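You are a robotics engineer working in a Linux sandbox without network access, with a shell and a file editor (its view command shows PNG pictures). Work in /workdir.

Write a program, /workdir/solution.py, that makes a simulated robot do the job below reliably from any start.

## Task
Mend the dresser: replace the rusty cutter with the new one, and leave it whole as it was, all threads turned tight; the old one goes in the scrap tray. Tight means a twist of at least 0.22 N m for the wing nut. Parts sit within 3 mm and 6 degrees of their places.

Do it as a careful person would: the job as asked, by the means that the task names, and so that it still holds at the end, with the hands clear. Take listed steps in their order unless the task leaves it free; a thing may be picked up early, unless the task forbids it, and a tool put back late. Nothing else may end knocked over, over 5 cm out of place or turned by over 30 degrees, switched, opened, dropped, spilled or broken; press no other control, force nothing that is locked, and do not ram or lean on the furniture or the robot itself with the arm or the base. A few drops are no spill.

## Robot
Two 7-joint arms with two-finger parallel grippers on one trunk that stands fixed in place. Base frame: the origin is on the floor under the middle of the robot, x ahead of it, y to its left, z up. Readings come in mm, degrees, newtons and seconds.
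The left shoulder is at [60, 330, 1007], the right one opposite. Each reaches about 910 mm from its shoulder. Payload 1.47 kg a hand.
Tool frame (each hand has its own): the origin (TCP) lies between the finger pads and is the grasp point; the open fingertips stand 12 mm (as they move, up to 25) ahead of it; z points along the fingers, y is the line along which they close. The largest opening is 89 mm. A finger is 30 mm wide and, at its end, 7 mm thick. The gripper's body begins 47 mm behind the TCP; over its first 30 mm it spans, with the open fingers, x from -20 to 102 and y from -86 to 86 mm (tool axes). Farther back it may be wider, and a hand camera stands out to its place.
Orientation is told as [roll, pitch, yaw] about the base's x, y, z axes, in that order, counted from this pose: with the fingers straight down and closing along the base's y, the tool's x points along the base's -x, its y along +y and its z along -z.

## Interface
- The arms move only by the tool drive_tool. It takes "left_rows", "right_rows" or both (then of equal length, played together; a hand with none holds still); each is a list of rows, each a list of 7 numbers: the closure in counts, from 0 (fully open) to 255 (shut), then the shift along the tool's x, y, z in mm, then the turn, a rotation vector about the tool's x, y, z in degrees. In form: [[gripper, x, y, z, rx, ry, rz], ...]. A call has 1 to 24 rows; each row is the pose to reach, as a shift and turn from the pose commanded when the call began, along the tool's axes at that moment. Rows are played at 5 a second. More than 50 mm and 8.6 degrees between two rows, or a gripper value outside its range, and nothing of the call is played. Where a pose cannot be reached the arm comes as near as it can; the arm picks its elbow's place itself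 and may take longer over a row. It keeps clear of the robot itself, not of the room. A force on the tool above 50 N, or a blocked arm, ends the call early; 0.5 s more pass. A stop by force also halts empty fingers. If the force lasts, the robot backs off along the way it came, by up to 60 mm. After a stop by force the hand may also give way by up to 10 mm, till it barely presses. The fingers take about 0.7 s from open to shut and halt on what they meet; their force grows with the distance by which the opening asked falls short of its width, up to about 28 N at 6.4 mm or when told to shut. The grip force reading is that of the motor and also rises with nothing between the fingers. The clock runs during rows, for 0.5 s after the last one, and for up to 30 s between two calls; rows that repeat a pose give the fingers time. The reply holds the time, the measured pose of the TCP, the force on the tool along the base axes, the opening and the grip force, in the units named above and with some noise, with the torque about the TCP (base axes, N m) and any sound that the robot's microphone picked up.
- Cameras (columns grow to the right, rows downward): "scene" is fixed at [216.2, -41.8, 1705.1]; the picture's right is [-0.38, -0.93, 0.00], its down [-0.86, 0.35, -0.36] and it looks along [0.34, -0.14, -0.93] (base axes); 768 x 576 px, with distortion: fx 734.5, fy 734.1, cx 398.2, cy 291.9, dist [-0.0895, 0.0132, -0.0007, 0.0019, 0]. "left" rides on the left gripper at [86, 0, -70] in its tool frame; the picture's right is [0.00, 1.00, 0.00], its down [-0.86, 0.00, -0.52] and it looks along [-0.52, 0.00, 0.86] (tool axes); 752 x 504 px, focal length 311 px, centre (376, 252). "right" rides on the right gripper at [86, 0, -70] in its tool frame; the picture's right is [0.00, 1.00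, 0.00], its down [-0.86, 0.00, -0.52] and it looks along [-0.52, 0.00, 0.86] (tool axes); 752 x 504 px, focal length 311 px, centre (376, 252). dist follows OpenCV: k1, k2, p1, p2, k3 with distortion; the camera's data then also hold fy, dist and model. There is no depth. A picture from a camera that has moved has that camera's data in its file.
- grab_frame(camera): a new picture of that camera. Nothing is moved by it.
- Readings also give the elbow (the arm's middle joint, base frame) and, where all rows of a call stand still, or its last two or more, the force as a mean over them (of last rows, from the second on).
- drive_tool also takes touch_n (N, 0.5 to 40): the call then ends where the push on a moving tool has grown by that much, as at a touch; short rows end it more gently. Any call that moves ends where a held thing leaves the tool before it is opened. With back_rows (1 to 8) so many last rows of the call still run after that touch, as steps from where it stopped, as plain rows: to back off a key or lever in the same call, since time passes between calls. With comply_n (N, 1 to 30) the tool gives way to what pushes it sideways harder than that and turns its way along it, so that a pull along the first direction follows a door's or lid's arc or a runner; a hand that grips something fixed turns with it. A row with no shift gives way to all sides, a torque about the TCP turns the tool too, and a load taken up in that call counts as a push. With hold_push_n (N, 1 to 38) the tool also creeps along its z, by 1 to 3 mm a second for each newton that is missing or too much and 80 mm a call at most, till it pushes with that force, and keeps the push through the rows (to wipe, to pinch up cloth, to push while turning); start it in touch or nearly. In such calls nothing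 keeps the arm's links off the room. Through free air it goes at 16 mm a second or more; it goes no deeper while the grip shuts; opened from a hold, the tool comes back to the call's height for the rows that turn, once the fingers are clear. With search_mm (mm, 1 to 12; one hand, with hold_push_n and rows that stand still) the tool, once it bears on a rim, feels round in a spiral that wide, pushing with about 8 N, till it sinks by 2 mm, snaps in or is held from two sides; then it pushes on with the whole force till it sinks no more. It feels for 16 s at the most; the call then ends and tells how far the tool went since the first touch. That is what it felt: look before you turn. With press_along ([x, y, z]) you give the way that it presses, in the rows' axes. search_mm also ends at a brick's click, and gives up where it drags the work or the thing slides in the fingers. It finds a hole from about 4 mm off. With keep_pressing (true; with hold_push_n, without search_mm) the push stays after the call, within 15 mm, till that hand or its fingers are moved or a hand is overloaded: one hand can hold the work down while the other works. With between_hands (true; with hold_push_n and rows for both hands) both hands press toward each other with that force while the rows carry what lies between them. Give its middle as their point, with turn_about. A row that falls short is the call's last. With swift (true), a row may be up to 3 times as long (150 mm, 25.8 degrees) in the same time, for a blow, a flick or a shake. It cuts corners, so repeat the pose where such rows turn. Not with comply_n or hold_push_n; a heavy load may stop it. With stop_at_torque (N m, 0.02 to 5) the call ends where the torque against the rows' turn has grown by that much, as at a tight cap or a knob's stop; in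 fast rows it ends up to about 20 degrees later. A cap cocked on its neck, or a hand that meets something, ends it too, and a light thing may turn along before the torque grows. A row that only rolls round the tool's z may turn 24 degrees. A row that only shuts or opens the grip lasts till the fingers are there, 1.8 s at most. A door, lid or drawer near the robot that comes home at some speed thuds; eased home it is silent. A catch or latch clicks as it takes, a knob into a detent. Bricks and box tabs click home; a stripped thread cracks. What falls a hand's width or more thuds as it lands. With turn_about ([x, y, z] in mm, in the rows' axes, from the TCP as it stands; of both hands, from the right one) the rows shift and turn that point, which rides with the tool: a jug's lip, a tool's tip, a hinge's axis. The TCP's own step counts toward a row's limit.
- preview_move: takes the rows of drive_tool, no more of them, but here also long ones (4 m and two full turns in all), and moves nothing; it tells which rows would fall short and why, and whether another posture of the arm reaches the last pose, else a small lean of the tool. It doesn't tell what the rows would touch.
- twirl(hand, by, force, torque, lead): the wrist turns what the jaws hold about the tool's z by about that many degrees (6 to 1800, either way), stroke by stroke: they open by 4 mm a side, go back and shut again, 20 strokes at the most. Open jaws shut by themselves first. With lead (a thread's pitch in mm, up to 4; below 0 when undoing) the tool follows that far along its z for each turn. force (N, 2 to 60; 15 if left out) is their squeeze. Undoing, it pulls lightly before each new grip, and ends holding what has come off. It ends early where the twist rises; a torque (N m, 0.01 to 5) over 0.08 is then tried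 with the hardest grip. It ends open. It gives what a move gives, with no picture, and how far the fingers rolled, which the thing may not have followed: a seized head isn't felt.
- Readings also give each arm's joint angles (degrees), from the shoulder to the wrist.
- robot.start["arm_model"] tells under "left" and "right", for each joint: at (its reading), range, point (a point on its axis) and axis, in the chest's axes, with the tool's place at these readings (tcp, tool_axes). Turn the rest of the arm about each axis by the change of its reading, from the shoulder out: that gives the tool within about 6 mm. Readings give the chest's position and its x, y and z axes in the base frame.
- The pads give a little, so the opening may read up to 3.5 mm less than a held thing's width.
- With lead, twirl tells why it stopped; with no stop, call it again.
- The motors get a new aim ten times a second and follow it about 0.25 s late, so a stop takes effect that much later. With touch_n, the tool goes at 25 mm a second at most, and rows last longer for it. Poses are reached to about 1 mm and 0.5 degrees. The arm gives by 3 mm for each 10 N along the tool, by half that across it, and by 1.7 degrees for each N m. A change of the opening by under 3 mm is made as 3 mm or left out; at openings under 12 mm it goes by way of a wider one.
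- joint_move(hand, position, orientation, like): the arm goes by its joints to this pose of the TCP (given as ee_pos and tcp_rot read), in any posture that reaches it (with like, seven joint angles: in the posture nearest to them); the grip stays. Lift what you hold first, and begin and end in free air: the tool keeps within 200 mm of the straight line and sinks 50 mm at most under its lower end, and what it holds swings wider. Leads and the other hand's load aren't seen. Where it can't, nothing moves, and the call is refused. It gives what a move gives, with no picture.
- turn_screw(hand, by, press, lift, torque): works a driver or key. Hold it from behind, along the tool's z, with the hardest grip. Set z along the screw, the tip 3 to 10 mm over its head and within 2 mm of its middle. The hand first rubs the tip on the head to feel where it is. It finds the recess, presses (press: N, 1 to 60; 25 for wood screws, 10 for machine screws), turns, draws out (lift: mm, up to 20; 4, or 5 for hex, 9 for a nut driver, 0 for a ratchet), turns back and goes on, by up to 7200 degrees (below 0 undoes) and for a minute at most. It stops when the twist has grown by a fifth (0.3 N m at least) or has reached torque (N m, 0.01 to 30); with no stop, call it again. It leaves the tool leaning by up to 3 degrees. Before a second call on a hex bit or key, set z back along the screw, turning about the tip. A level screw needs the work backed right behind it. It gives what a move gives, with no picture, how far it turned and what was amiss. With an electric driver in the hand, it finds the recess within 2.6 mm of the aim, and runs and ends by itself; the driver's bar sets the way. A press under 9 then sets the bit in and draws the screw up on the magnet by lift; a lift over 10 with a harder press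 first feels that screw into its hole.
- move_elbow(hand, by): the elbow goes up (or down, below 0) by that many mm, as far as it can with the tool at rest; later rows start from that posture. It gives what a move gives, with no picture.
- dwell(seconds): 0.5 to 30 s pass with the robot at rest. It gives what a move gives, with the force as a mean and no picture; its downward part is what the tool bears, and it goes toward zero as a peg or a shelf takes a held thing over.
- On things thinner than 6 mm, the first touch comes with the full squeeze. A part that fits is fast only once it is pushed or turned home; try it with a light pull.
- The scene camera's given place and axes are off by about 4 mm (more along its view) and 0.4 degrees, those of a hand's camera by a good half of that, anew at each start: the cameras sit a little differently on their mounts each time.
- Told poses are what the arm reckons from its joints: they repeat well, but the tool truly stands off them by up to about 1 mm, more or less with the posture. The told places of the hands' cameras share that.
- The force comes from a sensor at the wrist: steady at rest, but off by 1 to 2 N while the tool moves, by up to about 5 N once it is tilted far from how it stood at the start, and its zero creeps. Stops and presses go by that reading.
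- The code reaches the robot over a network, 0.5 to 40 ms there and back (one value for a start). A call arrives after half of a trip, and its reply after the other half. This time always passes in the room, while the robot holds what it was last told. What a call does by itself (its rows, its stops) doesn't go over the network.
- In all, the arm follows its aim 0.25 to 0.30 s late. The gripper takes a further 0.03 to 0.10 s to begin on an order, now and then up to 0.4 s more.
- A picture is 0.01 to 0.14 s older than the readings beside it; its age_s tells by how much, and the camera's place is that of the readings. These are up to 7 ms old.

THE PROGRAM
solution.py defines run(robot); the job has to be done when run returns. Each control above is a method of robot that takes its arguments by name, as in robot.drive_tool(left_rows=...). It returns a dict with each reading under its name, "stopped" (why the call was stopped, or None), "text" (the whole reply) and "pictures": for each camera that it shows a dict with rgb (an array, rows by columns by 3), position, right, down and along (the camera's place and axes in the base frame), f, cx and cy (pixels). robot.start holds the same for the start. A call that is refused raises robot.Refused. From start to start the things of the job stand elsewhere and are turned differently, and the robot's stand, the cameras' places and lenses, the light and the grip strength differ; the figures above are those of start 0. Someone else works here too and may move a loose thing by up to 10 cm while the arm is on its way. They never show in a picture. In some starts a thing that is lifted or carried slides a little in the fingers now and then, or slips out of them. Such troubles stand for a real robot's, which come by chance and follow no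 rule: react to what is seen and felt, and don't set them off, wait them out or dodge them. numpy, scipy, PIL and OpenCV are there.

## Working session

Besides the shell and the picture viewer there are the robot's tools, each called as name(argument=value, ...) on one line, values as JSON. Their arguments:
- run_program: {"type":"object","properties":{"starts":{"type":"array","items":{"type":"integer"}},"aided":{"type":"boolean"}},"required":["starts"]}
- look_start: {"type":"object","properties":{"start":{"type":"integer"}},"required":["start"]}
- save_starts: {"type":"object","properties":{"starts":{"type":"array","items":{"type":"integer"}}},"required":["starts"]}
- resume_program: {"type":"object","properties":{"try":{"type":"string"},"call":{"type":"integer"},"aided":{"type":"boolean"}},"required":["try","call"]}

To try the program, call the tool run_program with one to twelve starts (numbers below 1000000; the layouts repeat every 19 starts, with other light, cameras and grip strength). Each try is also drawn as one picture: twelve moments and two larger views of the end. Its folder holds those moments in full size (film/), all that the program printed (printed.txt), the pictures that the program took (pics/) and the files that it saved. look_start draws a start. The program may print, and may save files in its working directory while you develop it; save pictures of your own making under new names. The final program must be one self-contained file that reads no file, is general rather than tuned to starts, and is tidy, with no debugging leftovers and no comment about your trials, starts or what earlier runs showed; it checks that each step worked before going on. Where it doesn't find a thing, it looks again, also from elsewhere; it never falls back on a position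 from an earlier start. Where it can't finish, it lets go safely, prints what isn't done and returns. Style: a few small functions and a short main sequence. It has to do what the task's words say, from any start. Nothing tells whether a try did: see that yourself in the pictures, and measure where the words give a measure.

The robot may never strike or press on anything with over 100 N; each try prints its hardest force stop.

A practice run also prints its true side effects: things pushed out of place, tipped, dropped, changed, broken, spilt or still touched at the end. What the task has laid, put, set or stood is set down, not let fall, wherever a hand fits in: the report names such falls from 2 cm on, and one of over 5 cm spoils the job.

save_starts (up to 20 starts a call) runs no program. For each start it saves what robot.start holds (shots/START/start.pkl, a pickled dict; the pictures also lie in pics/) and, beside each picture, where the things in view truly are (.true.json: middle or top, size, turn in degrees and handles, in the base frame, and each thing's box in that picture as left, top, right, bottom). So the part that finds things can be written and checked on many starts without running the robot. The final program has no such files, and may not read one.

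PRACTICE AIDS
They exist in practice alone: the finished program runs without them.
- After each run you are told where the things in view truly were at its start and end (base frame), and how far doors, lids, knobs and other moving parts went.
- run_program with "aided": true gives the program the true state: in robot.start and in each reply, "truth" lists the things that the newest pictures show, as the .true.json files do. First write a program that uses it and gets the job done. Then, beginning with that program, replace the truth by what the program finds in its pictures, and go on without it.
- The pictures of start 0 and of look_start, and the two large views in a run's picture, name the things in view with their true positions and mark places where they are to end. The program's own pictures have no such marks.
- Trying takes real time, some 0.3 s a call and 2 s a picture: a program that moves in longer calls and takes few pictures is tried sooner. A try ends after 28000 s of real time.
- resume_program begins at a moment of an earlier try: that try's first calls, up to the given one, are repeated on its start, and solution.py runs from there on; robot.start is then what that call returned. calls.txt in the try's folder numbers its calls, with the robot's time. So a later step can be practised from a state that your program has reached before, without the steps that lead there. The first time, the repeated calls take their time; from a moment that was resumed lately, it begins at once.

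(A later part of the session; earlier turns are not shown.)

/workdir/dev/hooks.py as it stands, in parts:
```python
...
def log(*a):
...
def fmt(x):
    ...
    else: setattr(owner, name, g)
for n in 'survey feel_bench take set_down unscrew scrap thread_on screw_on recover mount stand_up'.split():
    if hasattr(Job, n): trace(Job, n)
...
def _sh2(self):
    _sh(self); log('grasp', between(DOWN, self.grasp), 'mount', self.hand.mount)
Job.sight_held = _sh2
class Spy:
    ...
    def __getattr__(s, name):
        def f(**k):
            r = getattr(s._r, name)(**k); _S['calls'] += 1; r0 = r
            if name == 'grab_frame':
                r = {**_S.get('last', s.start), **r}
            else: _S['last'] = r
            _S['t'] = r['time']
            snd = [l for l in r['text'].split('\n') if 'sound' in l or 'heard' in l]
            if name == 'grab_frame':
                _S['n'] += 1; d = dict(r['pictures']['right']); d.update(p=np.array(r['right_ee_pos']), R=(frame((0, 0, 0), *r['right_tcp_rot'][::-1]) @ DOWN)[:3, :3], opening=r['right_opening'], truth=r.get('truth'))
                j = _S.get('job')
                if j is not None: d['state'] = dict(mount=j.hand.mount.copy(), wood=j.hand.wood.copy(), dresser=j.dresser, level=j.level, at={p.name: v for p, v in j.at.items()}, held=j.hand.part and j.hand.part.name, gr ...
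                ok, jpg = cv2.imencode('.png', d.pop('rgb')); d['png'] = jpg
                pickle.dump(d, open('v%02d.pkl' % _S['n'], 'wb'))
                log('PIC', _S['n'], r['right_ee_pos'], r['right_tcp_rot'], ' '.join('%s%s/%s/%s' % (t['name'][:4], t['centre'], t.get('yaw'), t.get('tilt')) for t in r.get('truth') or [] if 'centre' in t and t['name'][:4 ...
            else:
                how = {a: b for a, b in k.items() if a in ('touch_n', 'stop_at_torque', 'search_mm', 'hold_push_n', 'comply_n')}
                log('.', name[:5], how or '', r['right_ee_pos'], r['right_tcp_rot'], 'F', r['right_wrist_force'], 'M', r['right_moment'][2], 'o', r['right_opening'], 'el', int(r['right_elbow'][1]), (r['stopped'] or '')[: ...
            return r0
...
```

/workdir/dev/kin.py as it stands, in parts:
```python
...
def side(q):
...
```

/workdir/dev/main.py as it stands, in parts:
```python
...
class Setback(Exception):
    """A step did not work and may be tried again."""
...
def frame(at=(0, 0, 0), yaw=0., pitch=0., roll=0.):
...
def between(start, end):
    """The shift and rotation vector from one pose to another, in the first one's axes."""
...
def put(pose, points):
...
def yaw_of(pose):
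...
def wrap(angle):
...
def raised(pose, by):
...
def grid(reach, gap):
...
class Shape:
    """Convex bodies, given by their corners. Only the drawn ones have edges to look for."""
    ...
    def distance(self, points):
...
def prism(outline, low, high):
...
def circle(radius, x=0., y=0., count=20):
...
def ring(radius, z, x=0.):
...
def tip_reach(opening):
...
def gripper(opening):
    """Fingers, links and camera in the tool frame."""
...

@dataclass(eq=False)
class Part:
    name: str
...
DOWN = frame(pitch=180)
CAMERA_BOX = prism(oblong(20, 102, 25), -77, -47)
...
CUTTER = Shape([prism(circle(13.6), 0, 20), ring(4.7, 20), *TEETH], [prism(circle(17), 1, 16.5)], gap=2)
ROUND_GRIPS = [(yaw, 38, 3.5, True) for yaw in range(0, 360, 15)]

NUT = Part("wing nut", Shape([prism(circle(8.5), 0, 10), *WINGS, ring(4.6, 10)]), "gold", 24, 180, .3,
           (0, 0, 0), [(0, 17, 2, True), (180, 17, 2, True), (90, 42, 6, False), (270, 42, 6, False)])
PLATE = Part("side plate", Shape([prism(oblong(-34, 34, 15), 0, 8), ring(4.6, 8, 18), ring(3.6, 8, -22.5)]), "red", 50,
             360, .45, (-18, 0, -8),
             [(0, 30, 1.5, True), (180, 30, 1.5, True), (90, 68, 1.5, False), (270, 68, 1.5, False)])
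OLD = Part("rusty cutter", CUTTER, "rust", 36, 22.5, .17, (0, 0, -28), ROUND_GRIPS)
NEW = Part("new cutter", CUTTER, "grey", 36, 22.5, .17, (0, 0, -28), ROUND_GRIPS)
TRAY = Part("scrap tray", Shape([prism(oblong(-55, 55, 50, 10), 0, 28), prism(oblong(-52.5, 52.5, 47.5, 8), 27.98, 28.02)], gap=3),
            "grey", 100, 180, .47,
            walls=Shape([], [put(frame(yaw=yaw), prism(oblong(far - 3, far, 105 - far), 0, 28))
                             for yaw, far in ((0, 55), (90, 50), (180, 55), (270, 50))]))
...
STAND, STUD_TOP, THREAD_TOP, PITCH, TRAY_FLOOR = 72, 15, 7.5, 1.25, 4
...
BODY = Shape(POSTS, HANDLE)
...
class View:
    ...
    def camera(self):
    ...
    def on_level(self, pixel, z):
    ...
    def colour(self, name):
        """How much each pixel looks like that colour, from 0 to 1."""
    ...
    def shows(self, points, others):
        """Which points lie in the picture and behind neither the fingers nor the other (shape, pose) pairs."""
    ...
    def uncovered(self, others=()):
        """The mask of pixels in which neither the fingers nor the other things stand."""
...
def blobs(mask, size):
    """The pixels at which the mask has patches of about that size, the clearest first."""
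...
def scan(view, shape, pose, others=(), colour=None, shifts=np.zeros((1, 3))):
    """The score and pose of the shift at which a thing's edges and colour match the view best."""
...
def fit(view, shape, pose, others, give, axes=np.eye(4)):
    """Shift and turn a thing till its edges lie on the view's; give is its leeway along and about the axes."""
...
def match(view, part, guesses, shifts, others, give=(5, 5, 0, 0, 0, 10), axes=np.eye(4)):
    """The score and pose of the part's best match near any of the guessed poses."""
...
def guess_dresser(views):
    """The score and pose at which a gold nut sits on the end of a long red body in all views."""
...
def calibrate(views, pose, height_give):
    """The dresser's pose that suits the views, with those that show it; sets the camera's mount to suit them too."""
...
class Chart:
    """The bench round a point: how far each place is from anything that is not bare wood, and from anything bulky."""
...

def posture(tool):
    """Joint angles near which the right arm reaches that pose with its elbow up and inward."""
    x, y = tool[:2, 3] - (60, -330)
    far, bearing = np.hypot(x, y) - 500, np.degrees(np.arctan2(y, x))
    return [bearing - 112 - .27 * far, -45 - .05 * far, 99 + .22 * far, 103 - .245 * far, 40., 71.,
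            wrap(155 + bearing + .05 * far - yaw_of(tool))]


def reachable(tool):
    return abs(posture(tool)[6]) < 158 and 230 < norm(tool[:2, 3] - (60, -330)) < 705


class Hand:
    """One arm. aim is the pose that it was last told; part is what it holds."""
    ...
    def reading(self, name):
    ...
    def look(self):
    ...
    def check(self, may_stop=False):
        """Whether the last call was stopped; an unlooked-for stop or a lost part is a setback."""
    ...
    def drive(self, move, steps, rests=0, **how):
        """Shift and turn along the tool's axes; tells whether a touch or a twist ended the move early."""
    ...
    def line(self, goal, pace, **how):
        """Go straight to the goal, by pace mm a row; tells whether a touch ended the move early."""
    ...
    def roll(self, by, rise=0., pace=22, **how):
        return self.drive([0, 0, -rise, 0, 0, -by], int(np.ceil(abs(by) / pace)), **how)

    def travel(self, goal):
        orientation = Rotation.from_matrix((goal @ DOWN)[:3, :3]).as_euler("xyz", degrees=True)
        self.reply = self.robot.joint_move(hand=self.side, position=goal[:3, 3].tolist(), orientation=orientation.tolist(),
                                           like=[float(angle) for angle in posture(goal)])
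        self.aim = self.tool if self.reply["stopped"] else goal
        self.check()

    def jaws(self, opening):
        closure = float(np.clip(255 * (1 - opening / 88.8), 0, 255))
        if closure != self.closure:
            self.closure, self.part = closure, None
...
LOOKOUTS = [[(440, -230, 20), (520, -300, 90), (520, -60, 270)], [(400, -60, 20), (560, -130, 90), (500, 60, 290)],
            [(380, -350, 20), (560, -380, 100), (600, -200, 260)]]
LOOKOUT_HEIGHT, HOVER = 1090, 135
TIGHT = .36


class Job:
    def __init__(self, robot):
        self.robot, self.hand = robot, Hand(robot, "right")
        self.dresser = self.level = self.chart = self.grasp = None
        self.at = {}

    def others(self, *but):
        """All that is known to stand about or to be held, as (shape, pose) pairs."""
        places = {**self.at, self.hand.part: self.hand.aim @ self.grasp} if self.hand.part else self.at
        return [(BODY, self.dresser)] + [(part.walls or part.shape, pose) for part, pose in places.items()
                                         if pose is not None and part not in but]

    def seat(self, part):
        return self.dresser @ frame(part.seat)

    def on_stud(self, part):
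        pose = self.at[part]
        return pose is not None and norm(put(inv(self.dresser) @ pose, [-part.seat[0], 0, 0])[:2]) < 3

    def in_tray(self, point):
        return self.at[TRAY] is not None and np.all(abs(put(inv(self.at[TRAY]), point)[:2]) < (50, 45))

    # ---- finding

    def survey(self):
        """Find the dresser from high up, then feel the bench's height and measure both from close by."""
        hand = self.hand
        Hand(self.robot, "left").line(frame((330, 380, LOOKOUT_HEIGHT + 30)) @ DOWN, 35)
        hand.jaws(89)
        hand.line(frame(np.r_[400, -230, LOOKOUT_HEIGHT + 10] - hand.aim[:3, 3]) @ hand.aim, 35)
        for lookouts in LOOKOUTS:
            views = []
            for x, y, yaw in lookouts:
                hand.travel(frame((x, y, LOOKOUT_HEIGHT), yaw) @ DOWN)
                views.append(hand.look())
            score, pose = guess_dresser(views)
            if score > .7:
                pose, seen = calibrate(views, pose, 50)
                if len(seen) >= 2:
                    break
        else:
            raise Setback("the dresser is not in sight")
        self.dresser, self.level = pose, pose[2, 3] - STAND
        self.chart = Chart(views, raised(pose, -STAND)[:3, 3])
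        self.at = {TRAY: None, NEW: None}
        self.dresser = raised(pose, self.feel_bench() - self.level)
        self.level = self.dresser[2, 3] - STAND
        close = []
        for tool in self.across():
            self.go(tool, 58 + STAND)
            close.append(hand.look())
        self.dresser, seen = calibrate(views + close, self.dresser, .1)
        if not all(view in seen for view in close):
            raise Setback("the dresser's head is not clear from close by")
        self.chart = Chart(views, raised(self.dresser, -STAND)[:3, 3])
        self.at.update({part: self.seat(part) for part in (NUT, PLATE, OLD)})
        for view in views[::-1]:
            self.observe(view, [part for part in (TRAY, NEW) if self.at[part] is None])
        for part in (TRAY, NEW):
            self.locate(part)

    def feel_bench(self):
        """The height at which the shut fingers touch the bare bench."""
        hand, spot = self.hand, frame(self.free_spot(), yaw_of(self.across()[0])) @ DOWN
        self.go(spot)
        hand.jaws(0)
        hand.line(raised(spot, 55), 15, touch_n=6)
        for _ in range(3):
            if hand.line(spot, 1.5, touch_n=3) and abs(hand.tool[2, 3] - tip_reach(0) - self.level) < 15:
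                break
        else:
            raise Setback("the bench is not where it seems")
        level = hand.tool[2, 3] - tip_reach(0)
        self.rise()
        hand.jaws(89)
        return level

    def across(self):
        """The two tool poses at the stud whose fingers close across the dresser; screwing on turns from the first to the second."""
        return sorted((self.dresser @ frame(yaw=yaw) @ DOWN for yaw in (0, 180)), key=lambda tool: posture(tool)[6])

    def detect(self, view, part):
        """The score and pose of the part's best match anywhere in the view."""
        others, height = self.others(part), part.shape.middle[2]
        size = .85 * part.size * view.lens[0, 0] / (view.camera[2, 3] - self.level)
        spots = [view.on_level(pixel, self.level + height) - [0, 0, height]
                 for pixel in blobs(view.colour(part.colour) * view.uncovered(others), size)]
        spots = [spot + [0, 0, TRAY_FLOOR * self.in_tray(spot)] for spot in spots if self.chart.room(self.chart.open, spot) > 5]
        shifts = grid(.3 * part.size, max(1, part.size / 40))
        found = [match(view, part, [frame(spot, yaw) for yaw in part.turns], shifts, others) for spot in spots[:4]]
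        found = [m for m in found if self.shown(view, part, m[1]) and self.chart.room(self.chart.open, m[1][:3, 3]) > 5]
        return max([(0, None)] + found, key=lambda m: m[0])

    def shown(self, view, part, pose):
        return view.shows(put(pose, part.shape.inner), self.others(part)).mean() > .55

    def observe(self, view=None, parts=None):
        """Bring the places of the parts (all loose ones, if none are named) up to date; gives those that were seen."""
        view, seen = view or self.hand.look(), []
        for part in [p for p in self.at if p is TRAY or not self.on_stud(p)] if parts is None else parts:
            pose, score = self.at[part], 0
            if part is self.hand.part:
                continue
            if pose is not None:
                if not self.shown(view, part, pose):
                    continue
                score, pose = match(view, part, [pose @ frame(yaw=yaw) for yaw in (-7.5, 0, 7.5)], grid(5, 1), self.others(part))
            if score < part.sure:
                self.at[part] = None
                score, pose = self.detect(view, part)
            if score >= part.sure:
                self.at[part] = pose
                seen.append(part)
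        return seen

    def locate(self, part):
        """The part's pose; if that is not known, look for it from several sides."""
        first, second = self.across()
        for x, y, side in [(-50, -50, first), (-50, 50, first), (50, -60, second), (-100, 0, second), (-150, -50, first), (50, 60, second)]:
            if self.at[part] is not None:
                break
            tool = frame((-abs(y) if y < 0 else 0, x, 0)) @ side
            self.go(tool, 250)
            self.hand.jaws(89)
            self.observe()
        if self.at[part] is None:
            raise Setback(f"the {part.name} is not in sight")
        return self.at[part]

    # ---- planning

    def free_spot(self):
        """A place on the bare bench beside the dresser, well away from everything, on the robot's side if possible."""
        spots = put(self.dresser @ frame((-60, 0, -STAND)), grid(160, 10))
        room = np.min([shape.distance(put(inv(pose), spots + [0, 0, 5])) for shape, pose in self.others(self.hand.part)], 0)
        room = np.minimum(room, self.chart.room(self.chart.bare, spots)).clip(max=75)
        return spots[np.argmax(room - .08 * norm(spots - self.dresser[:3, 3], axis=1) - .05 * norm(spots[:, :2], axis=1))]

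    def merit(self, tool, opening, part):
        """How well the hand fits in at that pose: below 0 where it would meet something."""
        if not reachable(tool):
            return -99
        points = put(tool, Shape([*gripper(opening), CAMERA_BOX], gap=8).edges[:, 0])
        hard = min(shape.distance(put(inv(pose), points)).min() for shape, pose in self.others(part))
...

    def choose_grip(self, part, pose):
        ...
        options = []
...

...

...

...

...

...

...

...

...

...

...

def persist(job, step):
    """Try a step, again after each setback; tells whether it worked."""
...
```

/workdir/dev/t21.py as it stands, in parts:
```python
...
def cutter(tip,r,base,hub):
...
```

```bash
cd /workdir/dev; cp main.py main_v1.py; python3 - <<'E'
s=open('main.py').read()
a=s.index('TEETH = '); b=s.index('ROUND_GRIPS')
s=s[:a]+s[b:]
s=s.replace('''@dataclass(eq=False)
class Part:''','''def cutter(tip):
    """A cutter whose teeth end that wide."""
    tooth = [(13, -2.4, 0), (13, 2.4, 0), (19.4 - tip / 6, tip / 2, 0), (19.4 - tip / 6, -tip / 2, 0)]
    teeth = [prism(put(frame(yaw=22.5 * n + 11.25), tooth), 16.8, 19.2) for n in range(16)]
    return Shape([prism(circle(13.4), 0, 20), ring(4.7, 20), *teeth], [prism(circle(17), 1, 16.5)], gap=2)


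@dataclass(eq=False)
class Part:''')
s=s.replace('"rusty cutter", CUTTER','"rusty cutter", cutter(2.4)').replace('"new cutter", CUTTER','"new cutter", cutter(0)')
s=s.replace('''        self.reply = self.robot.joint_move(hand=self.side, position=goal[:3, 3].tolist(), orientation=orientation.tolist(),
                                           like=[float(angle) for angle in posture(goal)])
        self.aim = self.tool if self.reply["stopped"] else goal
        self.check()
''','''        try:
            self.reply = self.robot.joint_move(hand=self.side, position=goal[:3, 3].tolist(), orientation=orientation.tolist(),
                                               like=[float(angle) for angle in posture(goal)])
        except self.robot.Refused:
            self.line(goal, 25)
        self.aim = goal if norm(between(self.tool, goal)) < 4 else self.tool
        self.check()
''')
a=s.index('class Job:'); b=s.index('def persist')
s=s[:a]+'''class Job:
    def __init__(self, robot):
        self.robot, self.hand = robot, Hand(robot, "right")
        self.dresser = self.level = self.chart = self.grasp = None
        self.at, self.last = {}, {}

    def pose_of(self, part):
        return self.hand.aim @ self.grasp if part is self.hand.part else self.at[part]

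    def others(self, *but):
        """All that is known to stand about or to be held, as (shape, pose) pairs."""
        return [(BODY, self.dresser)] + [(part.walls or part.shape, self.pose_of(part)) for part in self.at
                                         if self.pose_of(part) is not None and part not in but]

    def seat(self, part):
        return self.dresser @ frame(part.seat)

    def on_stud(self, part):
        if part is TRAY or self.pose_of(part) is None:
            return False
        x, y, z = put(inv(self.dresser) @ self.pose_of(part), [-part.seat[0], 0, 0])
        return np.hypot(x, y) < 4 and z < STUD_TOP - 1

    def in_tray(self, point):
        return self.at[TRAY] is not None and np.all(abs(put(inv(self.at[TRAY]), point)[:2]) < (50, 45))

    def lose(self, part):
        self.last[part], self.at[part] = self.pose_of(part)[:3, 3], None

    # ---- finding

    def survey(self):
        """Find the dresser from high up, then feel the bench's height and measure both from close by."""
        hand = self.hand
        Hand(self.robot, "left").line(frame((330, 380, LOOKOUT_HEIGHT + 30)) @ DOWN, 35)
        hand.jaws(89)
        hand.line(frame(np.r_[400, -230, LOOKOUT_HEIGHT + 10] - hand.aim[:3, 3]) @ hand.aim, 35)
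        for lookouts in LOOKOUTS:
            views = []
            for x, y, yaw in lookouts:
                hand.travel(frame((x, y, LOOKOUT_HEIGHT), yaw) @ DOWN)
                views.append(hand.look())
            score, pose = guess_dresser(views)
            if score > .7:
                pose, seen = calibrate(views, pose, 50)
                if len(seen) >= 2:
                    break
        else:
            raise Setback("the dresser is not in sight")
        self.dresser, self.level = pose, pose[2, 3] - STAND
        self.chart = Chart(views, raised(pose, -STAND)[:3, 3])
        self.at = {TRAY: None, NEW: None}
        self.dresser = raised(pose, self.feel_bench() - self.level)
        self.level = self.dresser[2, 3] - STAND
        close = []
        for tool in self.across():
            self.go(tool, 58 + STAND)
            close.append(hand.look())
        self.dresser, seen = calibrate(views + close, self.dresser, .1)
        if not all(view in seen for view in close):
            raise Setback("the dresser's head is not clear from close by")
        self.chart = Chart(views, raised(self.dresser, -STAND)[:3, 3])
        self.at.update({part: self.seat(part) for part in (NUT, PLATE, OLD)})
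        for view in views[::-1]:
            self.observe(view, [part for part in (TRAY, NEW) if self.at[part] is None])
        for part in (TRAY, NEW):
            self.locate(part)

    def feel_bench(self):
        """The height at which the shut fingers touch the bare bench."""
        hand, spot = self.hand, frame(self.free_spot(), yaw_of(self.across()[0])) @ DOWN
        self.go(spot)
        hand.jaws(0)
        hand.line(raised(spot, 55), 15, touch_n=6)
        for _ in range(3):
            if hand.line(spot, 1.5, touch_n=3) and abs(hand.tool[2, 3] - tip_reach(0) - self.level) < 15:
                break
        else:
            raise Setback("the bench is not where it seems")
        level = hand.tool[2, 3] - tip_reach(0)
        self.rise()
        hand.jaws(89)
        return level

    def across(self):
        """The two tool poses at the stud whose fingers close across the dresser; screwing on turns from the first to the second."""
        return sorted((self.dresser @ frame(yaw=yaw) @ DOWN for yaw in (0, 180)), key=lambda tool: posture(tool)[6])

    def align(self, view, *more):
        """Take the dresser's place anew from a close view, since the arm's reckoning varies with its posture."""
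        others = self.others()[1:] + list(more)
        pose = fit(view, BODY, scan(view, BODY, self.dresser, others, shifts=grid(3, .5))[1], others, (2, 2, 0, 0, 0, .3))
        if scan(view, BODY, pose, others)[0] > .68:
            self.dresser = pose

    def detect(self, view, part):
        """The score and pose of the part's best match anywhere in the view."""
        others, height = self.others(part), part.shape.middle[2]
        size = .85 * part.size * view.lens[0, 0] / (view.camera[2, 3] - self.level)
        spots = [view.on_level(pixel, self.level + height) - [0, 0, height]
                 for pixel in blobs(view.colour(part.colour) * view.uncovered(others), size)]
        spots = [spot + [0, 0, TRAY_FLOOR * self.in_tray(spot)] for spot in spots if self.chart.room(self.chart.open, spot) > 5]
        shifts = grid(.3 * part.size, max(1, part.size / 40))
        found = [match(view, part, [frame(spot, yaw) for yaw in part.turns], shifts, others) for spot in spots[:4]]
        found = [m for m in found if self.shown(view, part, m[1]) and self.chart.room(self.chart.open, m[1][:3, 3]) > 5]
        if part is not TRAY and part in self.last:
            found.append(self.match_on_stud(view, part, THREAD_TOP if part is NUT else part.seat[2]))
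        return max([(0, None)] + found, key=lambda m: m[0])

    def match_on_stud(self, view, part, height):
        guesses = [self.dresser @ frame(yaw=yaw) @ frame((*part.seat[:2], height)) for yaw in part.turns]
        return match(view, part, guesses, grid(2, 1), self.others(part))

    def shown(self, view, part, pose):
        return view.shows(put(pose, part.shape.inner), self.others(part)).mean() > .55

    def observe(self, view=None, parts=None):
        """Bring the places of the parts (all loose ones, if none are named) up to date; gives those that were seen."""
        view, seen = view or self.hand.look(), []
        for part in [p for p in self.at if not self.on_stud(p)] if parts is None else parts:
            pose, score = self.at[part], 0
            if part is self.hand.part:
                continue
            if pose is not None:
                if not self.shown(view, part, pose):
                    continue
                score, pose = match(view, part, [pose @ frame(yaw=yaw) for yaw in (-7.5, 0, 7.5)], grid(5, 1), self.others(part))
                if score < part.sure:
                    self.lose(part)
            if score < part.sure:
                score, pose = self.detect(view, part)
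            if score >= part.sure:
                self.at[part] = pose
                seen.append(part)
        return seen

    def locate(self, part):
        """The part's pose; if that is not known, look for it from several sides, first where it was last."""
        last = self.last.get(part, self.dresser[:3, 3])
        spots = sorted(put(frame(self.dresser[:3, 3] - (55, 0, 0)), grid(110, 110) * (.5, 1, 1)), key=lambda spot: norm(spot - last))
        for tool in [frame(spot - side[:3, 3]) @ side @ frame((40, 0, 0)) for spot in spots[:5] for side in self.across()]:
            if self.at[part] is None and reachable(tool):
                self.go(tool, 210)
                self.hand.jaws(89)
                self.observe()
        if self.at[part] is None:
            raise Setback(f"the {part.name} is not in sight")
        return self.at[part]

    # ---- planning

    def free_spot(self):
        """A place on the bare bench beside the dresser, well away from everything, on the robot's side if possible."""
        spots = put(self.dresser @ frame((-60, 0, -STAND)), grid(160, 10))
        room = np.min([shape.distance(put(inv(pose), spots + [0, 0, 5])) for shape, pose in self.others(self.hand.part)], 0)
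        room = np.minimum(room, self.chart.room(self.chart.bare, spots)).clip(max=75)
        far = norm(spots[:, :2] - SHOULDER, axis=1)
        return spots[np.argmax(room - .08 * norm(spots - self.dresser[:3, 3], axis=1) - .1 * far - (far - 640).clip(min=0))]

    def merit(self, tool, opening, part):
        """How well the hand fits in at that pose: below 0 where it would meet something."""
        if not reachable(tool):
            return -99
        points = put(tool, Shape([*gripper(opening), CAMERA_BOX], gap=8).edges[:, 0])
        hard = min(shape.distance(put(inv(pose), points)).min() for shape, pose in self.others(part))
        soft = (self.chart.room(self.chart.open, points) + .25 * (points[:, 2] - self.level)).min()
        return min(hard, soft, 10) - 1 + min(soft, 30) / 30 - abs(posture(tool)[6] - posture(self.hand.aim)[6]) / 300

    def choose_grip(self, part, pose):
        """The tool pose, the opening to come down with, the width between the pads and whether it suits mounting."""
        options = []
        for yaw, width, tips, direct in part.grips:
            yaw += yaw_of(pose if part.period > 90 else self.dresser)
            tool = frame(pose[:3, 3] + [0, 0, tips + tip_reach(width)], yaw) @ DOWN
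            for margin in (8, 3):
                merit = self.merit(tool, width + 2 * margin, part)
                options.append((merit + (merit > 0) * (10 * direct + margin / 2), (tool, width + 2 * margin, width, direct)))
        return max(options, key=lambda option: option[0])[1]

    # ---- handling

    def rise(self, pace=20):
        height = self.level + HOVER - self.hand.aim[2, 3]
        if height > 6:
            self.hand.line(raised(self.hand.aim, height), pace)

    def go(self, tool, height=HOVER):
        """Travel to that height over a pose, turning the hand at the end that has more room."""
        hand, goal = self.hand, raised(tool, self.level + height - tool[2, 3])
        self.rise()
        here, there = self.chart.room(self.chart.open, [hand.aim[:3, 3], goal[:3, 3]])
        if min(here, there) < 70:
            tight, roomy = (hand.aim, goal) if here < there else (goal, hand.aim)
            hand.travel(frame(roomy[:3, 3] - tight[:3, 3]) @ tight)
        if norm(between(hand.aim, goal)) > .5:
            hand.travel(goal)

    def lower(self, goal):
        """Bring the hand down through free air; a touch that lasts is a setback."""
        for _ in range(3):
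            rest = self.hand.reading("wrist_force")
            if not self.hand.line(goal, 5, touch_n=6):
                return
            if norm(np.subtract(self.hand.reading("wrist_force"), rest)) > 2:
                break
        raise Setback("something is in the hand's way")

    def grip(self, part, width):
        hand = self.hand
        hand.jaws(0)
        if not -4 < hand.reading("opening") - width < 3:
            hand.jaws(max(width, hand.reading("opening")) + 12)
            self.lose(part)
            raise Setback(f"the fingers did not close on the {part.name}")
        hand.part, self.grasp = part, inv(hand.aim) @ self.at[part]

    def let_go(self, margin):
        hand = self.hand
        self.at[hand.part] = self.pose_of(hand.part)
        hand.jaws(hand.reading("opening") + 2 * margin)

    def approach(self, part):
        """Hover over the part till it is seen to stay put."""
        for _ in range(5):
            pose = self.locate(part)
            self.go(self.choose_grip(part, pose)[0])
            if self.on_stud(part) or part in self.observe() and norm((self.at[part] - pose)[:3, 3]) < 12:
                return
        raise Setback(f"the {part.name} does not stay in sight")

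    def take(self, part):
        """Pick a part up from where it is; tells whether the grip suits mounting."""
        self.approach(part)
        pose = self.at[part]
        tool, opening, width, direct = self.choose_grip(part, pose)
        self.go(tool)
        self.hand.jaws(opening)
        self.lower(tool)
        if not self.on_stud(part):
            if part not in self.observe(parts=[part]) or norm((self.at[part] - pose)[:3, 3]) > 3:
                raise Setback(f"the {part.name} is no longer between the fingers")
        self.grip(part, width)
        self.rise(6)
        return direct

    def set_down(self, spot):
        """Set the held part down there, let go and see where it is."""
        hand, part = self.hand, self.hand.part
        tools = [frame(spot, yaw) @ DOWN for yaw in np.arange(0, 360, 15) + yaw_of(self.dresser)]
        tools = [frame(spot - (tool @ self.grasp)[:3, 3]) @ tool for tool in tools]
        tool = max(tools, key=lambda t: self.merit(t, hand.reading("opening") + 12, part))
        self.go(tool)
        self.lower(raised(tool, 12))
        for _ in range(3):
            if hand.line(raised(tool, -6), 1.5, touch_n=3) and hand.aim[2, 3] - tool[2, 3] < 7:
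                break
        else:
            raise Setback(f"the {part.name} does not come to rest there")
        self.let_go(6)
        self.at[part] = frame(spot, yaw_of(self.at[part]))
        self.rise()
        self.observe()
        self.locate(part)

    # ---- taking apart

    def reach_nut(self):
        """Bring the open fingers down along the wings of the nut on the stud; gives the hand's turn from its first pose across."""
        first = self.across()[0]
        turned = (yaw_of(first) - yaw_of(self.at[NUT]) + 12) % 180 - 12
        tool = raised(first @ frame(yaw=turned), self.at[NUT][2, 3] - first[2, 3] + 2.5 + tip_reach(17))
        self.go(tool)
        self.hand.jaws(54)
        self.lower(tool)
        return turned

    def comes_free(self):
        """Whether the nut follows a light pull."""
        start = self.hand.tool[2, 3]
        self.hand.drive([0, 0, -3, 0, 0, 0], 2, rests=2)
        free = self.hand.tool[2, 3] - start > 1.5
        self.hand.drive([0, 0, 3, 0, 0, 0], 1)
        return free

    def unscrew(self):
        hand, turn = self.hand, self.reach_nut()
        for _ in range(20):
            self.grip(NUT, 17)
            hand.roll(turn, PITCH * turn / 360)
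            if self.pose_of(NUT)[2, 3] - self.dresser[2, 3] > THREAD_TOP - 2 and self.comes_free():
                return self.rise(4)
            self.let_go(18)
            turn = 180
            hand.roll(-turn)
        raise Setback("the wing nut does not come off")

    def lay_aside(self, part):
        self.locate(part)
        if self.on_stud(part) or self.at[part][2, 3] > self.level + 1:
            self.unscrew() if part is NUT and self.on_stud(NUT) else self.take(part)
            self.set_down(self.free_spot())

    def scrap(self):
        if self.in_tray(self.locate(OLD)[:3, 3]):
            return
        self.take(OLD)
        for _ in range(4):
            tray = self.locate(TRAY)
            self.go(frame(tray[:3, 3] - self.across()[0][:3, 3]) @ self.across()[0])
            if TRAY in self.observe(parts=[TRAY]) and norm((self.at[TRAY] - tray)[:3, 3]) < 15:
                break
        else:
            raise Setback("the scrap tray does not stay in sight")
        self.set_down(put(self.at[TRAY], [0, 0, TRAY_FLOOR]))
        if not self.in_tray(self.at[OLD][:3, 3]):
            raise Setback("the rusty cutter is not in the tray")

    # ---- putting together

    def sight_held(self):
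        """See how the part sits in the fingers, and where the dresser is from here."""
        part, view = self.hand.part, self.hand.look()
        pose, pads = view.tool @ self.grasp, view.tool @ frame((0, 0, 20))
        guesses = [pads @ frame(pitch=pitch) @ inv(pads) @ pose @ frame(yaw=yaw)
                   for pitch in (-10, -5, 0, 5, 10) for yaw in ((0,) if part is PLATE else (-7.5, 0, 7.5))]
        shifts = np.array([(x, y / 2, 0) for x in range(-9, 10) for y in range(-4, 5)]) @ view.tool[:3, :3].T
        score, pose = match(view, part, guesses, shifts, (), (3, 1, 3, .5, 4, 6), view.tool)
        if score < part.sure:
            raise Setback(f"the {part.name} sits askew in the fingers")
        self.grasp = inv(view.tool) @ pose
        self.align(view)

    def over_stud(self, part, height):
        """The tool pose that holds the part upright over the stud, with its foot at that height in the dresser's frame."""
        spin = wrap(yaw_of(self.across()[0]) - yaw_of(self.dresser @ inv(self.grasp)))
        spin = round(spin / part.period) * part.period
        return self.dresser @ frame((*part.seat[:2], height), spin) @ inv(self.grasp)

    def thread_on(self, part, depth):
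        """Lower the held part over the stud till its foot rests at that height in the dresser's frame."""
        hand = self.hand
        self.go(self.over_stud(part, 0))
        for turn in (0, 1.5, -1.5, 0):
            for _ in range(3):
                hand.line(self.over_stud(part, STUD_TOP + 8), 8)
                self.sight_held()
                if norm(between(hand.aim, self.over_stud(part, STUD_TOP + 8))[:3]) < 4:
                    break
            twist = self.dresser @ frame(yaw=turn) @ inv(self.dresser)
            hand.line(twist @ self.over_stud(part, STUD_TOP + 4), 4)
            goal = twist @ self.over_stud(part, depth)
            hand.line(raised(goal, -3), 2, touch_n=6)
            if hand.tool[2, 3] - goal[2, 3] > 3:
                hand.drive(np.zeros(6), 4, hold_push_n=8, search_mm=4)
            if hand.tool[2, 3] - goal[2, 3] < 3:
                return
            hand.line(raised(hand.aim, STUD_TOP + 8 - depth + goal[2, 3] - hand.aim[2, 3]), 4)
        raise Setback(f"the {part.name} does not go onto the stud")

    def seated(self, part, height):
        """Whether a picture from above shows the part on the stud at that height, within 2 mm and 4 degrees."""
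        view = self.hand.look()
        if part is not NUT:
            self.align(view)
        score, pose = self.match_on_stud(view, part, height)
        off = between(self.seat(part), pose)
        self.lose(part)
        if score >= part.sure:
            self.at[part] = pose
        return score >= part.sure and norm(off[:2]) < 2 and (part is not PLATE or abs(off[5]) < 4)

    def mount(self, part):
        depth = THREAD_TOP if part is NUT else part.seat[2]
        self.locate(part)
        if self.on_stud(part):
            self.go(self.across()[0])
            if part is NUT or self.seated(part, depth):
                return
        if not self.take(part):
            self.set_down(self.free_spot())
            if not self.take(part):
                raise Setback(f"there is no room to grip the {part.name}")
        self.thread_on(part, depth)
        self.let_go(8)
        self.rise(10)
        if not self.seated(part, depth):
            raise Setback(f"the {part.name} does not sit in its place")

    def tighten(self, turn):
        """Turn the gripped nut on by that much; tells whether it got tight on the way."""
        hand, end = self.hand, yaw_of(self.hand.aim) - turn
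        while turn > 1:
            room = self.pose_of(NUT)[2, 3] - self.dresser[2, 3]
            if hand.roll(-turn, -min(PITCH * turn / 360, room), pace=12, stop_at_torque=.15):
                for _ in range(14):
                    hand.roll(-4, pace=2, rests=3)
                    if hand.reading("moment")[2] > TIGHT:
                        return True
            turn = wrap(yaw_of(hand.aim) - end - 90) + 90
        return False

    def screw_on(self):
        hand = self.hand
        self.mount(NUT)
        turn = 180 - self.reach_nut()
        for _ in range(20):
            self.grip(NUT, 17)
            tight = self.tighten(turn)
            self.let_go(18)
            if tight:
                break
            turn = 180
            hand.roll(turn)
        else:
            raise Setback("the wing nut does not get tight")
        self.rise(10)
        if not self.seated(NUT, 0):
            raise Setback("the wing nut is not down on the plate")

    def recover(self):
        """After a setback: set down what is held, and lift the empty hand clear."""
        hand = self.hand
        if self.chart is None:
            return
        if hand.part and hand.reading("opening") < 5:
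            self.lose(hand.part)
            hand.jaws(30)
        elif hand.part and self.on_stud(hand.part):
            self.let_go(8)
        elif hand.part:
            self.rise(6)
            self.set_down(self.free_spot())
        self.rise(10)


'''+s[b:]
s=s.replace("TIGHT = .36","TIGHT = .55")
s=s.replace("x, y = tool[:2, 3] - (60, -330)","x, y = tool[:2, 3] - SHOULDER").replace("norm(tool[:2, 3] - (60, -330))","norm(tool[:2, 3] - SHOULDER)")
s=s.replace('''def posture(tool):''','''SHOULDER = (60, -330)


def posture(tool):''')
s=s.replace("int(np.ceil(abs(by) / pace)), **how)","int(abs(by) // pace) + 1, **how)")
open('main.py','w').write(s)
h=open('hooks.py').read()
h=h.replace("'survey feel_bench take set_down unscrew scrap thread_on screw_on recover mount stand_up'","'survey feel_bench take set_down unscrew scrap thread_on screw_on recover mount stand_up lay_aside'")
h=h.replace("log('grasp', between(DOWN, self.grasp), 'mount', self.hand.mount)","log('grasp', between(DOWN, self.grasp), 'dresser', fmt(self.dresser))")
h=h.replace("at={p.name: v for p, v in j.at.items()}","at={p.name: v for p, v in j.at.items() if p is not j.hand.part}")
open('hooks.py','w').write(h)
E
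cat main.py hooks.py > ../solution.py; python3 -c "import main"
```

```text
(no output)
```

run_program(starts=[1,3,6,13,14,15,16,17,18,19,20,21], aided=true)

```text
start 1: the program ran to its end; ended at 472 s after 234 calls; force stops 0; side effects: none; picture: runs/018_start1/film.png
truly, at the start (base frame, mm): new cutter middle [521.0, -283.0, 770.0], turned 95.0 degrees; side plate middle [610.0, -130.0, 828.0], turned -90.0 degrees; wing nut middle [610.0, -148.0, 842.0], turned -90.0 degrees; rusty cutter middle [610.0, -148.0, 814.0], turned -90.0 degrees; scrap tray top [501.0, -132.0, 764.0], turned -109.0 degrees; scrap tray middle [501.0, -132.0, 774.0], turned -109.0 degrees; microfibre cloth middle [621.0, 279.0, 763.0], its own corners [[447.0, 440.0, 763.0], [462.0, 116.0, 764.0], [785.0, 125.0, 763.0], [770.0, 448.0, 765.0]], 100% lying open
truly, at the end (base frame, mm): new cutter middle [610.0, -149.0, 814.0], turned 43.0 degrees; side plate middle [610.0, -130.0, 828.0], turned -90.0 degrees; wing nut middle [610.0, -148.0, 842.0], turned 50.0 degrees; rusty cutter middle [502.0, -132.0, 774.0], turned -30.0 degrees; scrap tray top [501.0, -132.0, 764.0], turned -109.0 degrees; scrap tray middle [501.0, -132.0, 774.0], turned -109.0 degrees; leaflet middle [876.0, -130.0, 893.0], turned -94.0 degrees; microfibre cloth middle [621.0, 279.0, 763.0], its own corners [[447.0, 440.0, 763.0], [462.0, 116.0, 764.0], [785.0, 125.0, 763.0], [770.0, 448.0, 765.0]], 100% lying open
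t=282 #138 Setback: the side plate is no longer between the fingers
t=472 #234 The dresser is mended.

start 3: the program ran to its end; ended at 472 s after 232 calls; force stops 0; side effects: none; picture: runs/018_start3/film.png
truly, at the start (base frame, mm): new cutter middle [493.0, -265.0, 770.0], turned 41.0 degrees; side plate middle [610.0, -180.0, 828.0], turned -90.0 degrees; wing nut middle [610.0, -198.0, 842.0], turned -90.0 degrees; rusty cutter middle [610.0, -198.0, 814.0], turned -90.0 degrees; scrap tray top [649.0, -292.0, 764.0], turned 89.0 degrees
truly, at the end (base frame, mm): new cutter middle [610.0, -198.0, 814.0], turned -67.0 degrees; side plate middle [610.0, -180.0, 828.0], turned -90.0 degrees; wing nut middle [610.0, -198.0, 842.0], turned 41.0 degrees; rusty cutter middle [651.0, -291.0, 774.0], turned 35.0 degrees; scrap tray top [649.0, -292.0, 764.0], turned 89.0 degrees; scrap tray middle [649.0, -292.0, 774.0], turned 89.0 degrees; leaflet middle [822.0, -177.0, 893.0], turned -92.0 degrees; microfibre cloth middle [621.0, 229.0, 763.0], its own corners [[447.0, 390.0, 763.0], [462.0, 66.0, 764.0], [785.0, 75.0, 763.0], [770.0, 398.0, 765.0]], 100% lying open
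t=472 #232 The dresser is mended.

start 6: the program ran to its end; ended at 460 s after 233 calls; force stops 0; side effects: none; picture: runs/018_start6/film.png
truly, at the start (base frame, mm): new cutter middle [448.0, -211.0, 770.0], turned 5.0 degrees; side plate middle [610.0, -180.0, 828.0], turned -90.0 degrees; wing nut middle [610.0, -198.0, 842.0], turned -90.0 degrees; rusty cutter middle [610.0, -198.0, 814.0], turned -90.0 degrees; scrap tray top [600.0, -296.0, 764.0], turned -21.0 degrees; scrap tray middle [600.0, -296.0, 774.0], turned -21.0 degrees; microfibre cloth middle [621.0, 229.0, 763.0], its own corners [[447.0, 390.0, 763.0], [462.0, 66.0, 764.0], [785.0, 75.0, 763.0], [770.0, 398.0, 765.0]], 100% lying open
truly, at the end (base frame, mm): new cutter middle [610.0, -198.0, 814.0], turned 45.0 degrees; side plate middle [610.0, -180.0, 828.0], turned -90.0 degrees; wing nut middle [610.0, -198.0, 842.0], turned -147.0 degrees; rusty cutter middle [601.0, -296.0, 774.0], turned -117.0 degrees; scrap tray top [600.0, -296.0, 764.0], turned -21.0 degrees; scrap tray middle [600.0, -296.0, 774.0], turned -21.0 degrees; leaflet middle [879.0, -184.0, 893.0], turned -89.0 degrees; microfibre cloth middle [621.0, 229.0, 763.0], its own corners [[447.0, 390.0, 763.0], [462.0, 66.0, 764.0], [785.0, 75.0, 763.0], [770.0, 398.0, 765.0]], 100% lying open
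t=460 #233 The dresser is mended.

start 13: the program ran to its end; ended at 457 s after 232 calls; force stops 0; side effects: none; picture: runs/018_start13/film.png
truly, at the start (base frame, mm): new cutter middle [674.0, -160.0, 770.0], turned -146.0 degrees; side plate middle [610.0, -130.0, 828.0], turned -90.0 degrees; wing nut middle [610.0, -148.0, 842.0], turned -90.0 degrees; rusty cutter middle [610.0, -148.0, 814.0], turned -90.0 degrees; scrap tray top [612.0, -276.0, 764.0], turned -106.0 degrees; scrap tray middle [612.0, -276.0, 774.0], turned -106.0 degrees; leaflet middle [823.0, -123.0, 893.0], turned -89.0 degrees
truly, at the end (base frame, mm): new cutter middle [610.0, -148.0, 814.0], turned -180.0 degrees; side plate middle [610.0, -130.0, 828.0], turned -90.0 degrees; wing nut middle [610.0, -148.0, 842.0], turned 49.0 degrees; rusty cutter middle [612.0, -276.0, 774.0], turned 165.0 degrees; scrap tray top [612.0, -276.0, 764.0], turned -106.0 degrees; scrap tray middle [612.0, -276.0, 774.0], turned -106.0 degrees; leaflet middle [823.0, -123.0, 893.0], turned -89.0 degrees; microfibre cloth middle [621.0, 279.0, 763.0], its own corners [[447.0, 440.0, 763.0], [462.0, 116.0, 764.0], [785.0, 125.0, 763.0], [770.0, 448.0, 765.0]], 100% lying open
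t=457 #232 The dresser is mended.

start 14: the program ran to its end; ended at 451 s after 222 calls; force stops 0; side effects: none; picture: runs/018_start14/film.png
truly, at the start (base frame, mm): new cutter middle [413.0, -117.0, 770.0], turned -146.0 degrees; side plate middle [510.0, -130.0, 828.0], turned -90.0 degrees; wing nut middle [510.0, -148.0, 842.0], turned -90.0 degrees; rusty cutter middle [510.0, -148.0, 814.0], turned -90.0 degrees; scrap tray top [436.0, -275.0, 764.0], turned 8.0 degrees; scrap tray middle [436.0, -275.0, 774.0], turned 8.0 degrees; microfibre cloth middle [521.0, 279.0, 763.0], its own corners [[347.0, 440.0, 763.0], [362.0, 116.0, 764.0], [685.0, 125.0, 763.0], [670.0, 448.0, 765.0]], 100% lying open; leaflet middle [739.0, -137.0, 893.0], turned -92.0 degrees
truly, at the end (base frame, mm): new cutter middle [510.0, -148.0, 814.0], turned 155.0 degrees; side plate middle [510.0, -130.0, 828.0], turned -90.0 degrees; wing nut middle [510.0, -148.0, 842.0], turned -138.0 degrees; rusty cutter middle [436.0, -275.0, 774.0], turned -90.0 degrees; scrap tray top [436.0, -275.0, 764.0], turned 8.0 degrees; scrap tray middle [436.0, -275.0, 774.0], turned 8.0 degrees; leaflet middle [739.0, -137.0, 893.0], turned -92.0 degrees; microfibre cloth middle [521.0, 279.0, 763.0], its own corners [[347.0, 440.0, 763.0], [362.0, 116.0, 764.0], [685.0, 125.0, 763.0], [670.0, 448.0, 765.0]], 100% lying open
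t=451 #222 The dresser is mended.

start 15: the program ran to its end; ended at 470 s after 229 calls; force stops 0; side effects: none; picture: runs/018_start15/film.png
truly, at the start (base frame, mm): new cutter middle [493.0, -384.0, 770.0], turned 63.0 degrees; side plate middle [660.0, -230.0, 828.0], turned -90.0 degrees; wing nut middle [660.0, -248.0, 842.0], turned -90.0 degrees; rusty cutter middle [660.0, -248.0, 814.0], turned -90.0 degrees; scrap tray top [621.0, -367.0, 764.0], turned 82.0 degrees; scrap tray middle [621.0, -367.0, 774.0], turned 82.0 degrees; microfibre cloth middle [671.0, 179.0, 763.0], its own corners [[497.0, 340.0, 763.0], [512.0, 16.0, 764.0], [835.0, 25.0, 763.0], [820.0, 348.0, 765.0]], 100% lying open
truly, at the end (base frame, mm): new cutter middle [660.0, -248.0, 814.0], turned 180.0 degrees; side plate middle [660.0, -230.0, 828.0], turned -90.0 degrees; wing nut middle [660.0, -248.0, 842.0], turned 43.0 degrees; rusty cutter middle [620.0, -367.0, 774.0], turned 165.0 degrees; scrap tray top [621.0, -367.0, 764.0], turned 82.0 degrees; scrap tray middle [621.0, -367.0, 774.0], turned 82.0 degrees; leaflet middle [877.0, -207.0, 893.0], turned -97.0 degrees; microfibre cloth middle [671.0, 179.0, 763.0], its own corners [[497.0, 340.0, 763.0], [512.0, 16.0, 764.0], [835.0, 25.0, 763.0], [820.0, 348.0, 765.0]], 100% lying open
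t=204 #98 Setback: the side plate slipped from the fingers
t=470 #229 The dresser is mended.

start 16: the program ran to its end; ended at 481 s after 230 calls; force stops 0; side effects: none; picture: runs/018_start16/film.png
truly, at the start (base frame, mm): new cutter middle [533.0, -190.0, 770.0], turned -151.0 degrees; side plate middle [660.0, -130.0, 828.0], turned -90.0 degrees; wing nut middle [660.0, -148.0, 842.0], turned -90.0 degrees; rusty cutter middle [660.0, -148.0, 814.0], turned -90.0 degrees; scrap tray top [685.0, -262.0, 764.0], turned -90.0 degrees; scrap tray middle [685.0, -262.0, 774.0], turned -90.0 degrees
truly, at the end (base frame, mm): new cutter middle [660.0, -148.0, 814.0], turned 90.0 degrees; side plate middle [660.0, -130.0, 828.0], turned -90.0 degrees; wing nut middle [660.0, -148.0, 842.0], turned 41.0 degrees; rusty cutter middle [684.0, -261.0, 774.0], turned 30.0 degrees; scrap tray top [685.0, -262.0, 764.0], turned -90.0 degrees; scrap tray middle [685.0, -262.0, 774.0], turned -90.0 degrees; leaflet middle [862.0, -134.0, 893.0], turned -90.0 degrees; microfibre cloth middle [671.0, 279.0, 763.0], its own corners [[497.0, 440.0, 763.0], [512.0, 116.0, 764.0], [835.0, 125.0, 763.0], [820.0, 448.0, 765.0]], 100% lying open
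t=481 #230 The dresser is mended.

start 17: the program ran to its end; ended at 476 s after 233 calls; force stops 0; side effects: none; picture: runs/018_start17/film.png
truly, at the start (base frame, mm): new cutter middle [530.0, -363.0, 770.0], turned 171.0 degrees; side plate middle [610.0, -230.0, 828.0], turned -90.0 degrees; wing nut middle [610.0, -248.0, 842.0], turned -90.0 degrees; rusty cutter middle [610.0, -248.0, 814.0], turned -90.0 degrees; scrap tray top [635.0, -362.0, 764.0], turned -90.0 degrees; scrap tray middle [635.0, -362.0, 774.0], turned -90.0 degrees
truly, at the end (base frame, mm): new cutter middle [610.0, -248.0, 814.0], turned -90.0 degrees; side plate middle [610.0, -230.0, 828.0], turned -91.0 degrees; wing nut middle [610.0, -248.0, 842.0], turned 36.0 degrees; rusty cutter middle [633.0, -363.0, 774.0], turned 180.0 degrees; scrap tray top [635.0, -362.0, 764.0], turned -90.0 degrees; scrap tray middle [635.0, -362.0, 774.0], turned -90.0 degrees; leaflet middle [830.0, -223.0, 893.0], turned -87.0 degrees; microfibre cloth middle [621.0, 179.0, 763.0], its own corners [[447.0, 340.0, 763.0], [462.0, 16.0, 764.0], [785.0, 25.0, 763.0], [770.0, 348.0, 765.0]], 100% lying open
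t=476 #233 The dresser is mended.

start 18: the program ran to its end; ended at 468 s after 232 calls; force stops 0; side effects: none; picture: runs/018_start18/film.png
truly, at the start (base frame, mm): new cutter middle [656.0, -248.0, 770.0], turned -114.0 degrees; side plate middle [560.0, -130.0, 828.0], turned -90.0 degrees; wing nut middle [560.0, -148.0, 842.0], turned -90.0 degrees; rusty cutter middle [560.0, -148.0, 814.0], turned -90.0 degrees; scrap tray top [451.0, -121.0, 764.0], turned 16.0 degrees; scrap tray middle [451.0, -121.0, 774.0], turned 16.0 degrees
truly, at the end (base frame, mm): new cutter middle [560.0, -148.0, 814.0], turned -158.0 degrees; side plate middle [560.0, -130.0, 828.0], turned -90.0 degrees; wing nut middle [560.0, -148.0, 842.0], turned 47.0 degrees; rusty cutter middle [452.0, -120.0, 774.0], turned -75.0 degrees; scrap tray top [451.0, -121.0, 764.0], turned 16.0 degrees; scrap tray middle [451.0, -121.0, 774.0], turned 16.0 degrees; leaflet middle [809.0, -127.0, 893.0], turned -88.0 degrees; microfibre cloth middle [571.0, 279.0, 763.0], its own corners [[397.0, 440.0, 763.0], [412.0, 116.0, 764.0], [735.0, 125.0, 763.0], [720.0, 448.0, 765.0]], 100% lying open
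t=468 #232 The dresser is mended.

start 19: the program ran to its end; ended at 449 s after 222 calls; force stops 0; side effects: none; picture: runs/018_start19/film.png
truly, at the start (base frame, mm): new cutter middle [466.0, -275.0, 770.0], turned 118.0 degrees; side plate middle [610.0, -130.0, 828.0], turned -90.0 degrees; wing nut middle [610.0, -148.0, 842.0], turned -90.0 degrees; rusty cutter middle [610.0, -148.0, 814.0], turned -90.0 degrees; scrap tray top [582.0, -278.0, 764.0], turned 124.0 degrees; scrap tray middle [582.0, -278.0, 774.0], turned 124.0 degrees; leaflet middle [795.0, -134.0, 893.0], turned -94.0 degrees; microfibre cloth middle [621.0, 279.0, 763.0], its own corners [[447.0, 440.0, 763.0], [462.0, 116.0, 764.0], [785.0, 125.0, 763.0], [770.0, 448.0, 765.0]], 100% lying open
truly, at the end (base frame, mm): new cutter middle [610.0, -148.0, 814.0], turned 180.0 degrees; side plate middle [610.0, -130.0, 828.0], turned -90.0 degrees; wing nut middle [610.0, -148.0, 842.0], turned -135.0 degrees; rusty cutter middle [584.0, -278.0, 774.0], turned -150.0 degrees; scrap tray top [582.0, -278.0, 764.0], turned 124.0 degrees; scrap tray middle [582.0, -278.0, 774.0], turned 124.0 degrees; leaflet middle [795.0, -134.0, 893.0], turned -94.0 degrees; microfibre cloth middle [621.0, 279.0, 763.0], its own corners [[447.0, 440.0, 763.0], [462.0, 116.0, 764.0], [785.0, 125.0, 763.0], [770.0, 448.0, 765.0]], 100% lying open
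t=449 #222 The dresser is mended.

start 20: the program ran to its end; ended at 462 s after 229 calls; force stops 0; side effects: none; picture: runs/018_start20/film.png
truly, at the start (base frame, mm): new cutter middle [521.0, -283.0, 770.0], turned 95.0 degrees; side plate middle [610.0, -130.0, 828.0], turned -90.0 degrees; wing nut middle [610.0, -148.0, 842.0], turned -90.0 degrees; rusty cutter middle [610.0, -148.0, 814.0], turned -90.0 degrees; scrap tray top [501.0, -132.0, 764.0], turned -109.0 degrees; scrap tray middle [501.0, -132.0, 774.0], turned -109.0 degrees
truly, at the end (base frame, mm): new cutter middle [610.0, -148.0, 814.0], turned 42.0 degrees; side plate middle [610.0, -130.0, 828.0], turned -90.0 degrees; wing nut middle [610.0, -148.0, 842.0], turned 48.0 degrees; rusty cutter middle [499.0, -131.0, 774.0], turned -30.0 degrees; scrap tray top [501.0, -132.0, 764.0], turned -109.0 degrees; scrap tray middle [501.0, -132.0, 774.0], turned -109.0 degrees; leaflet middle [876.0, -130.0, 893.0], turned -94.0 degrees; microfibre cloth middle [621.0, 279.0, 763.0], its own corners [[447.0, 440.0, 763.0], [462.0, 116.0, 764.0], [785.0, 125.0, 763.0], [770.0, 448.0, 765.0]], 100% lying open
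t=462 #229 The dresser is mended.

start 21: the program ran to its end; ended at 493 s after 240 calls; force stops 0; side effects: none; picture: runs/018_start21/film.png
truly, at the start (base frame, mm): new cutter middle [453.0, -342.0, 770.0], turned -50.0 degrees; side plate middle [560.0, -230.0, 828.0], turned -90.0 degrees; wing nut middle [560.0, -248.0, 842.0], turned -90.0 degrees; rusty cutter middle [560.0, -248.0, 814.0], turned -90.0 degrees; scrap tray top [563.0, -367.0, 764.0], turned 110.0 degrees; scrap tray middle [563.0, -367.0, 774.0], turned 110.0 degrees; microfibre cloth middle [571.0, 179.0, 763.0], its own corners [[397.0, 340.0, 763.0], [412.0, 16.0, 764.0], [735.0, 25.0, 763.0], [720.0, 348.0, 765.0]], 100% lying open
truly, at the end (base frame, mm): new cutter middle [560.0, -248.0, 814.0], turned 16.0 degrees; side plate middle [560.0, -231.0, 828.0], turned -90.0 degrees; wing nut middle [560.0, -248.0, 842.0], turned 39.0 degrees; rusty cutter middle [563.0, -366.0, 774.0], turned -165.0 degrees; scrap tray top [563.0, -367.0, 764.0], turned 110.0 degrees; scrap tray middle [563.0, -367.0, 774.0], turned 110.0 degrees; leaflet middle [782.0, -211.0, 893.0], turned -97.0 degrees; microfibre cloth middle [571.0, 179.0, 763.0], its own corners [[397.0, 340.0, 763.0], [412.0, 16.0, 764.0], [735.0, 25.0, 763.0], [720.0, 348.0, 765.0]], 100% lying open
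t=194 #97 Setback: the side plate slipped from the fingers
t=493 #240 The dresser is mended.
```

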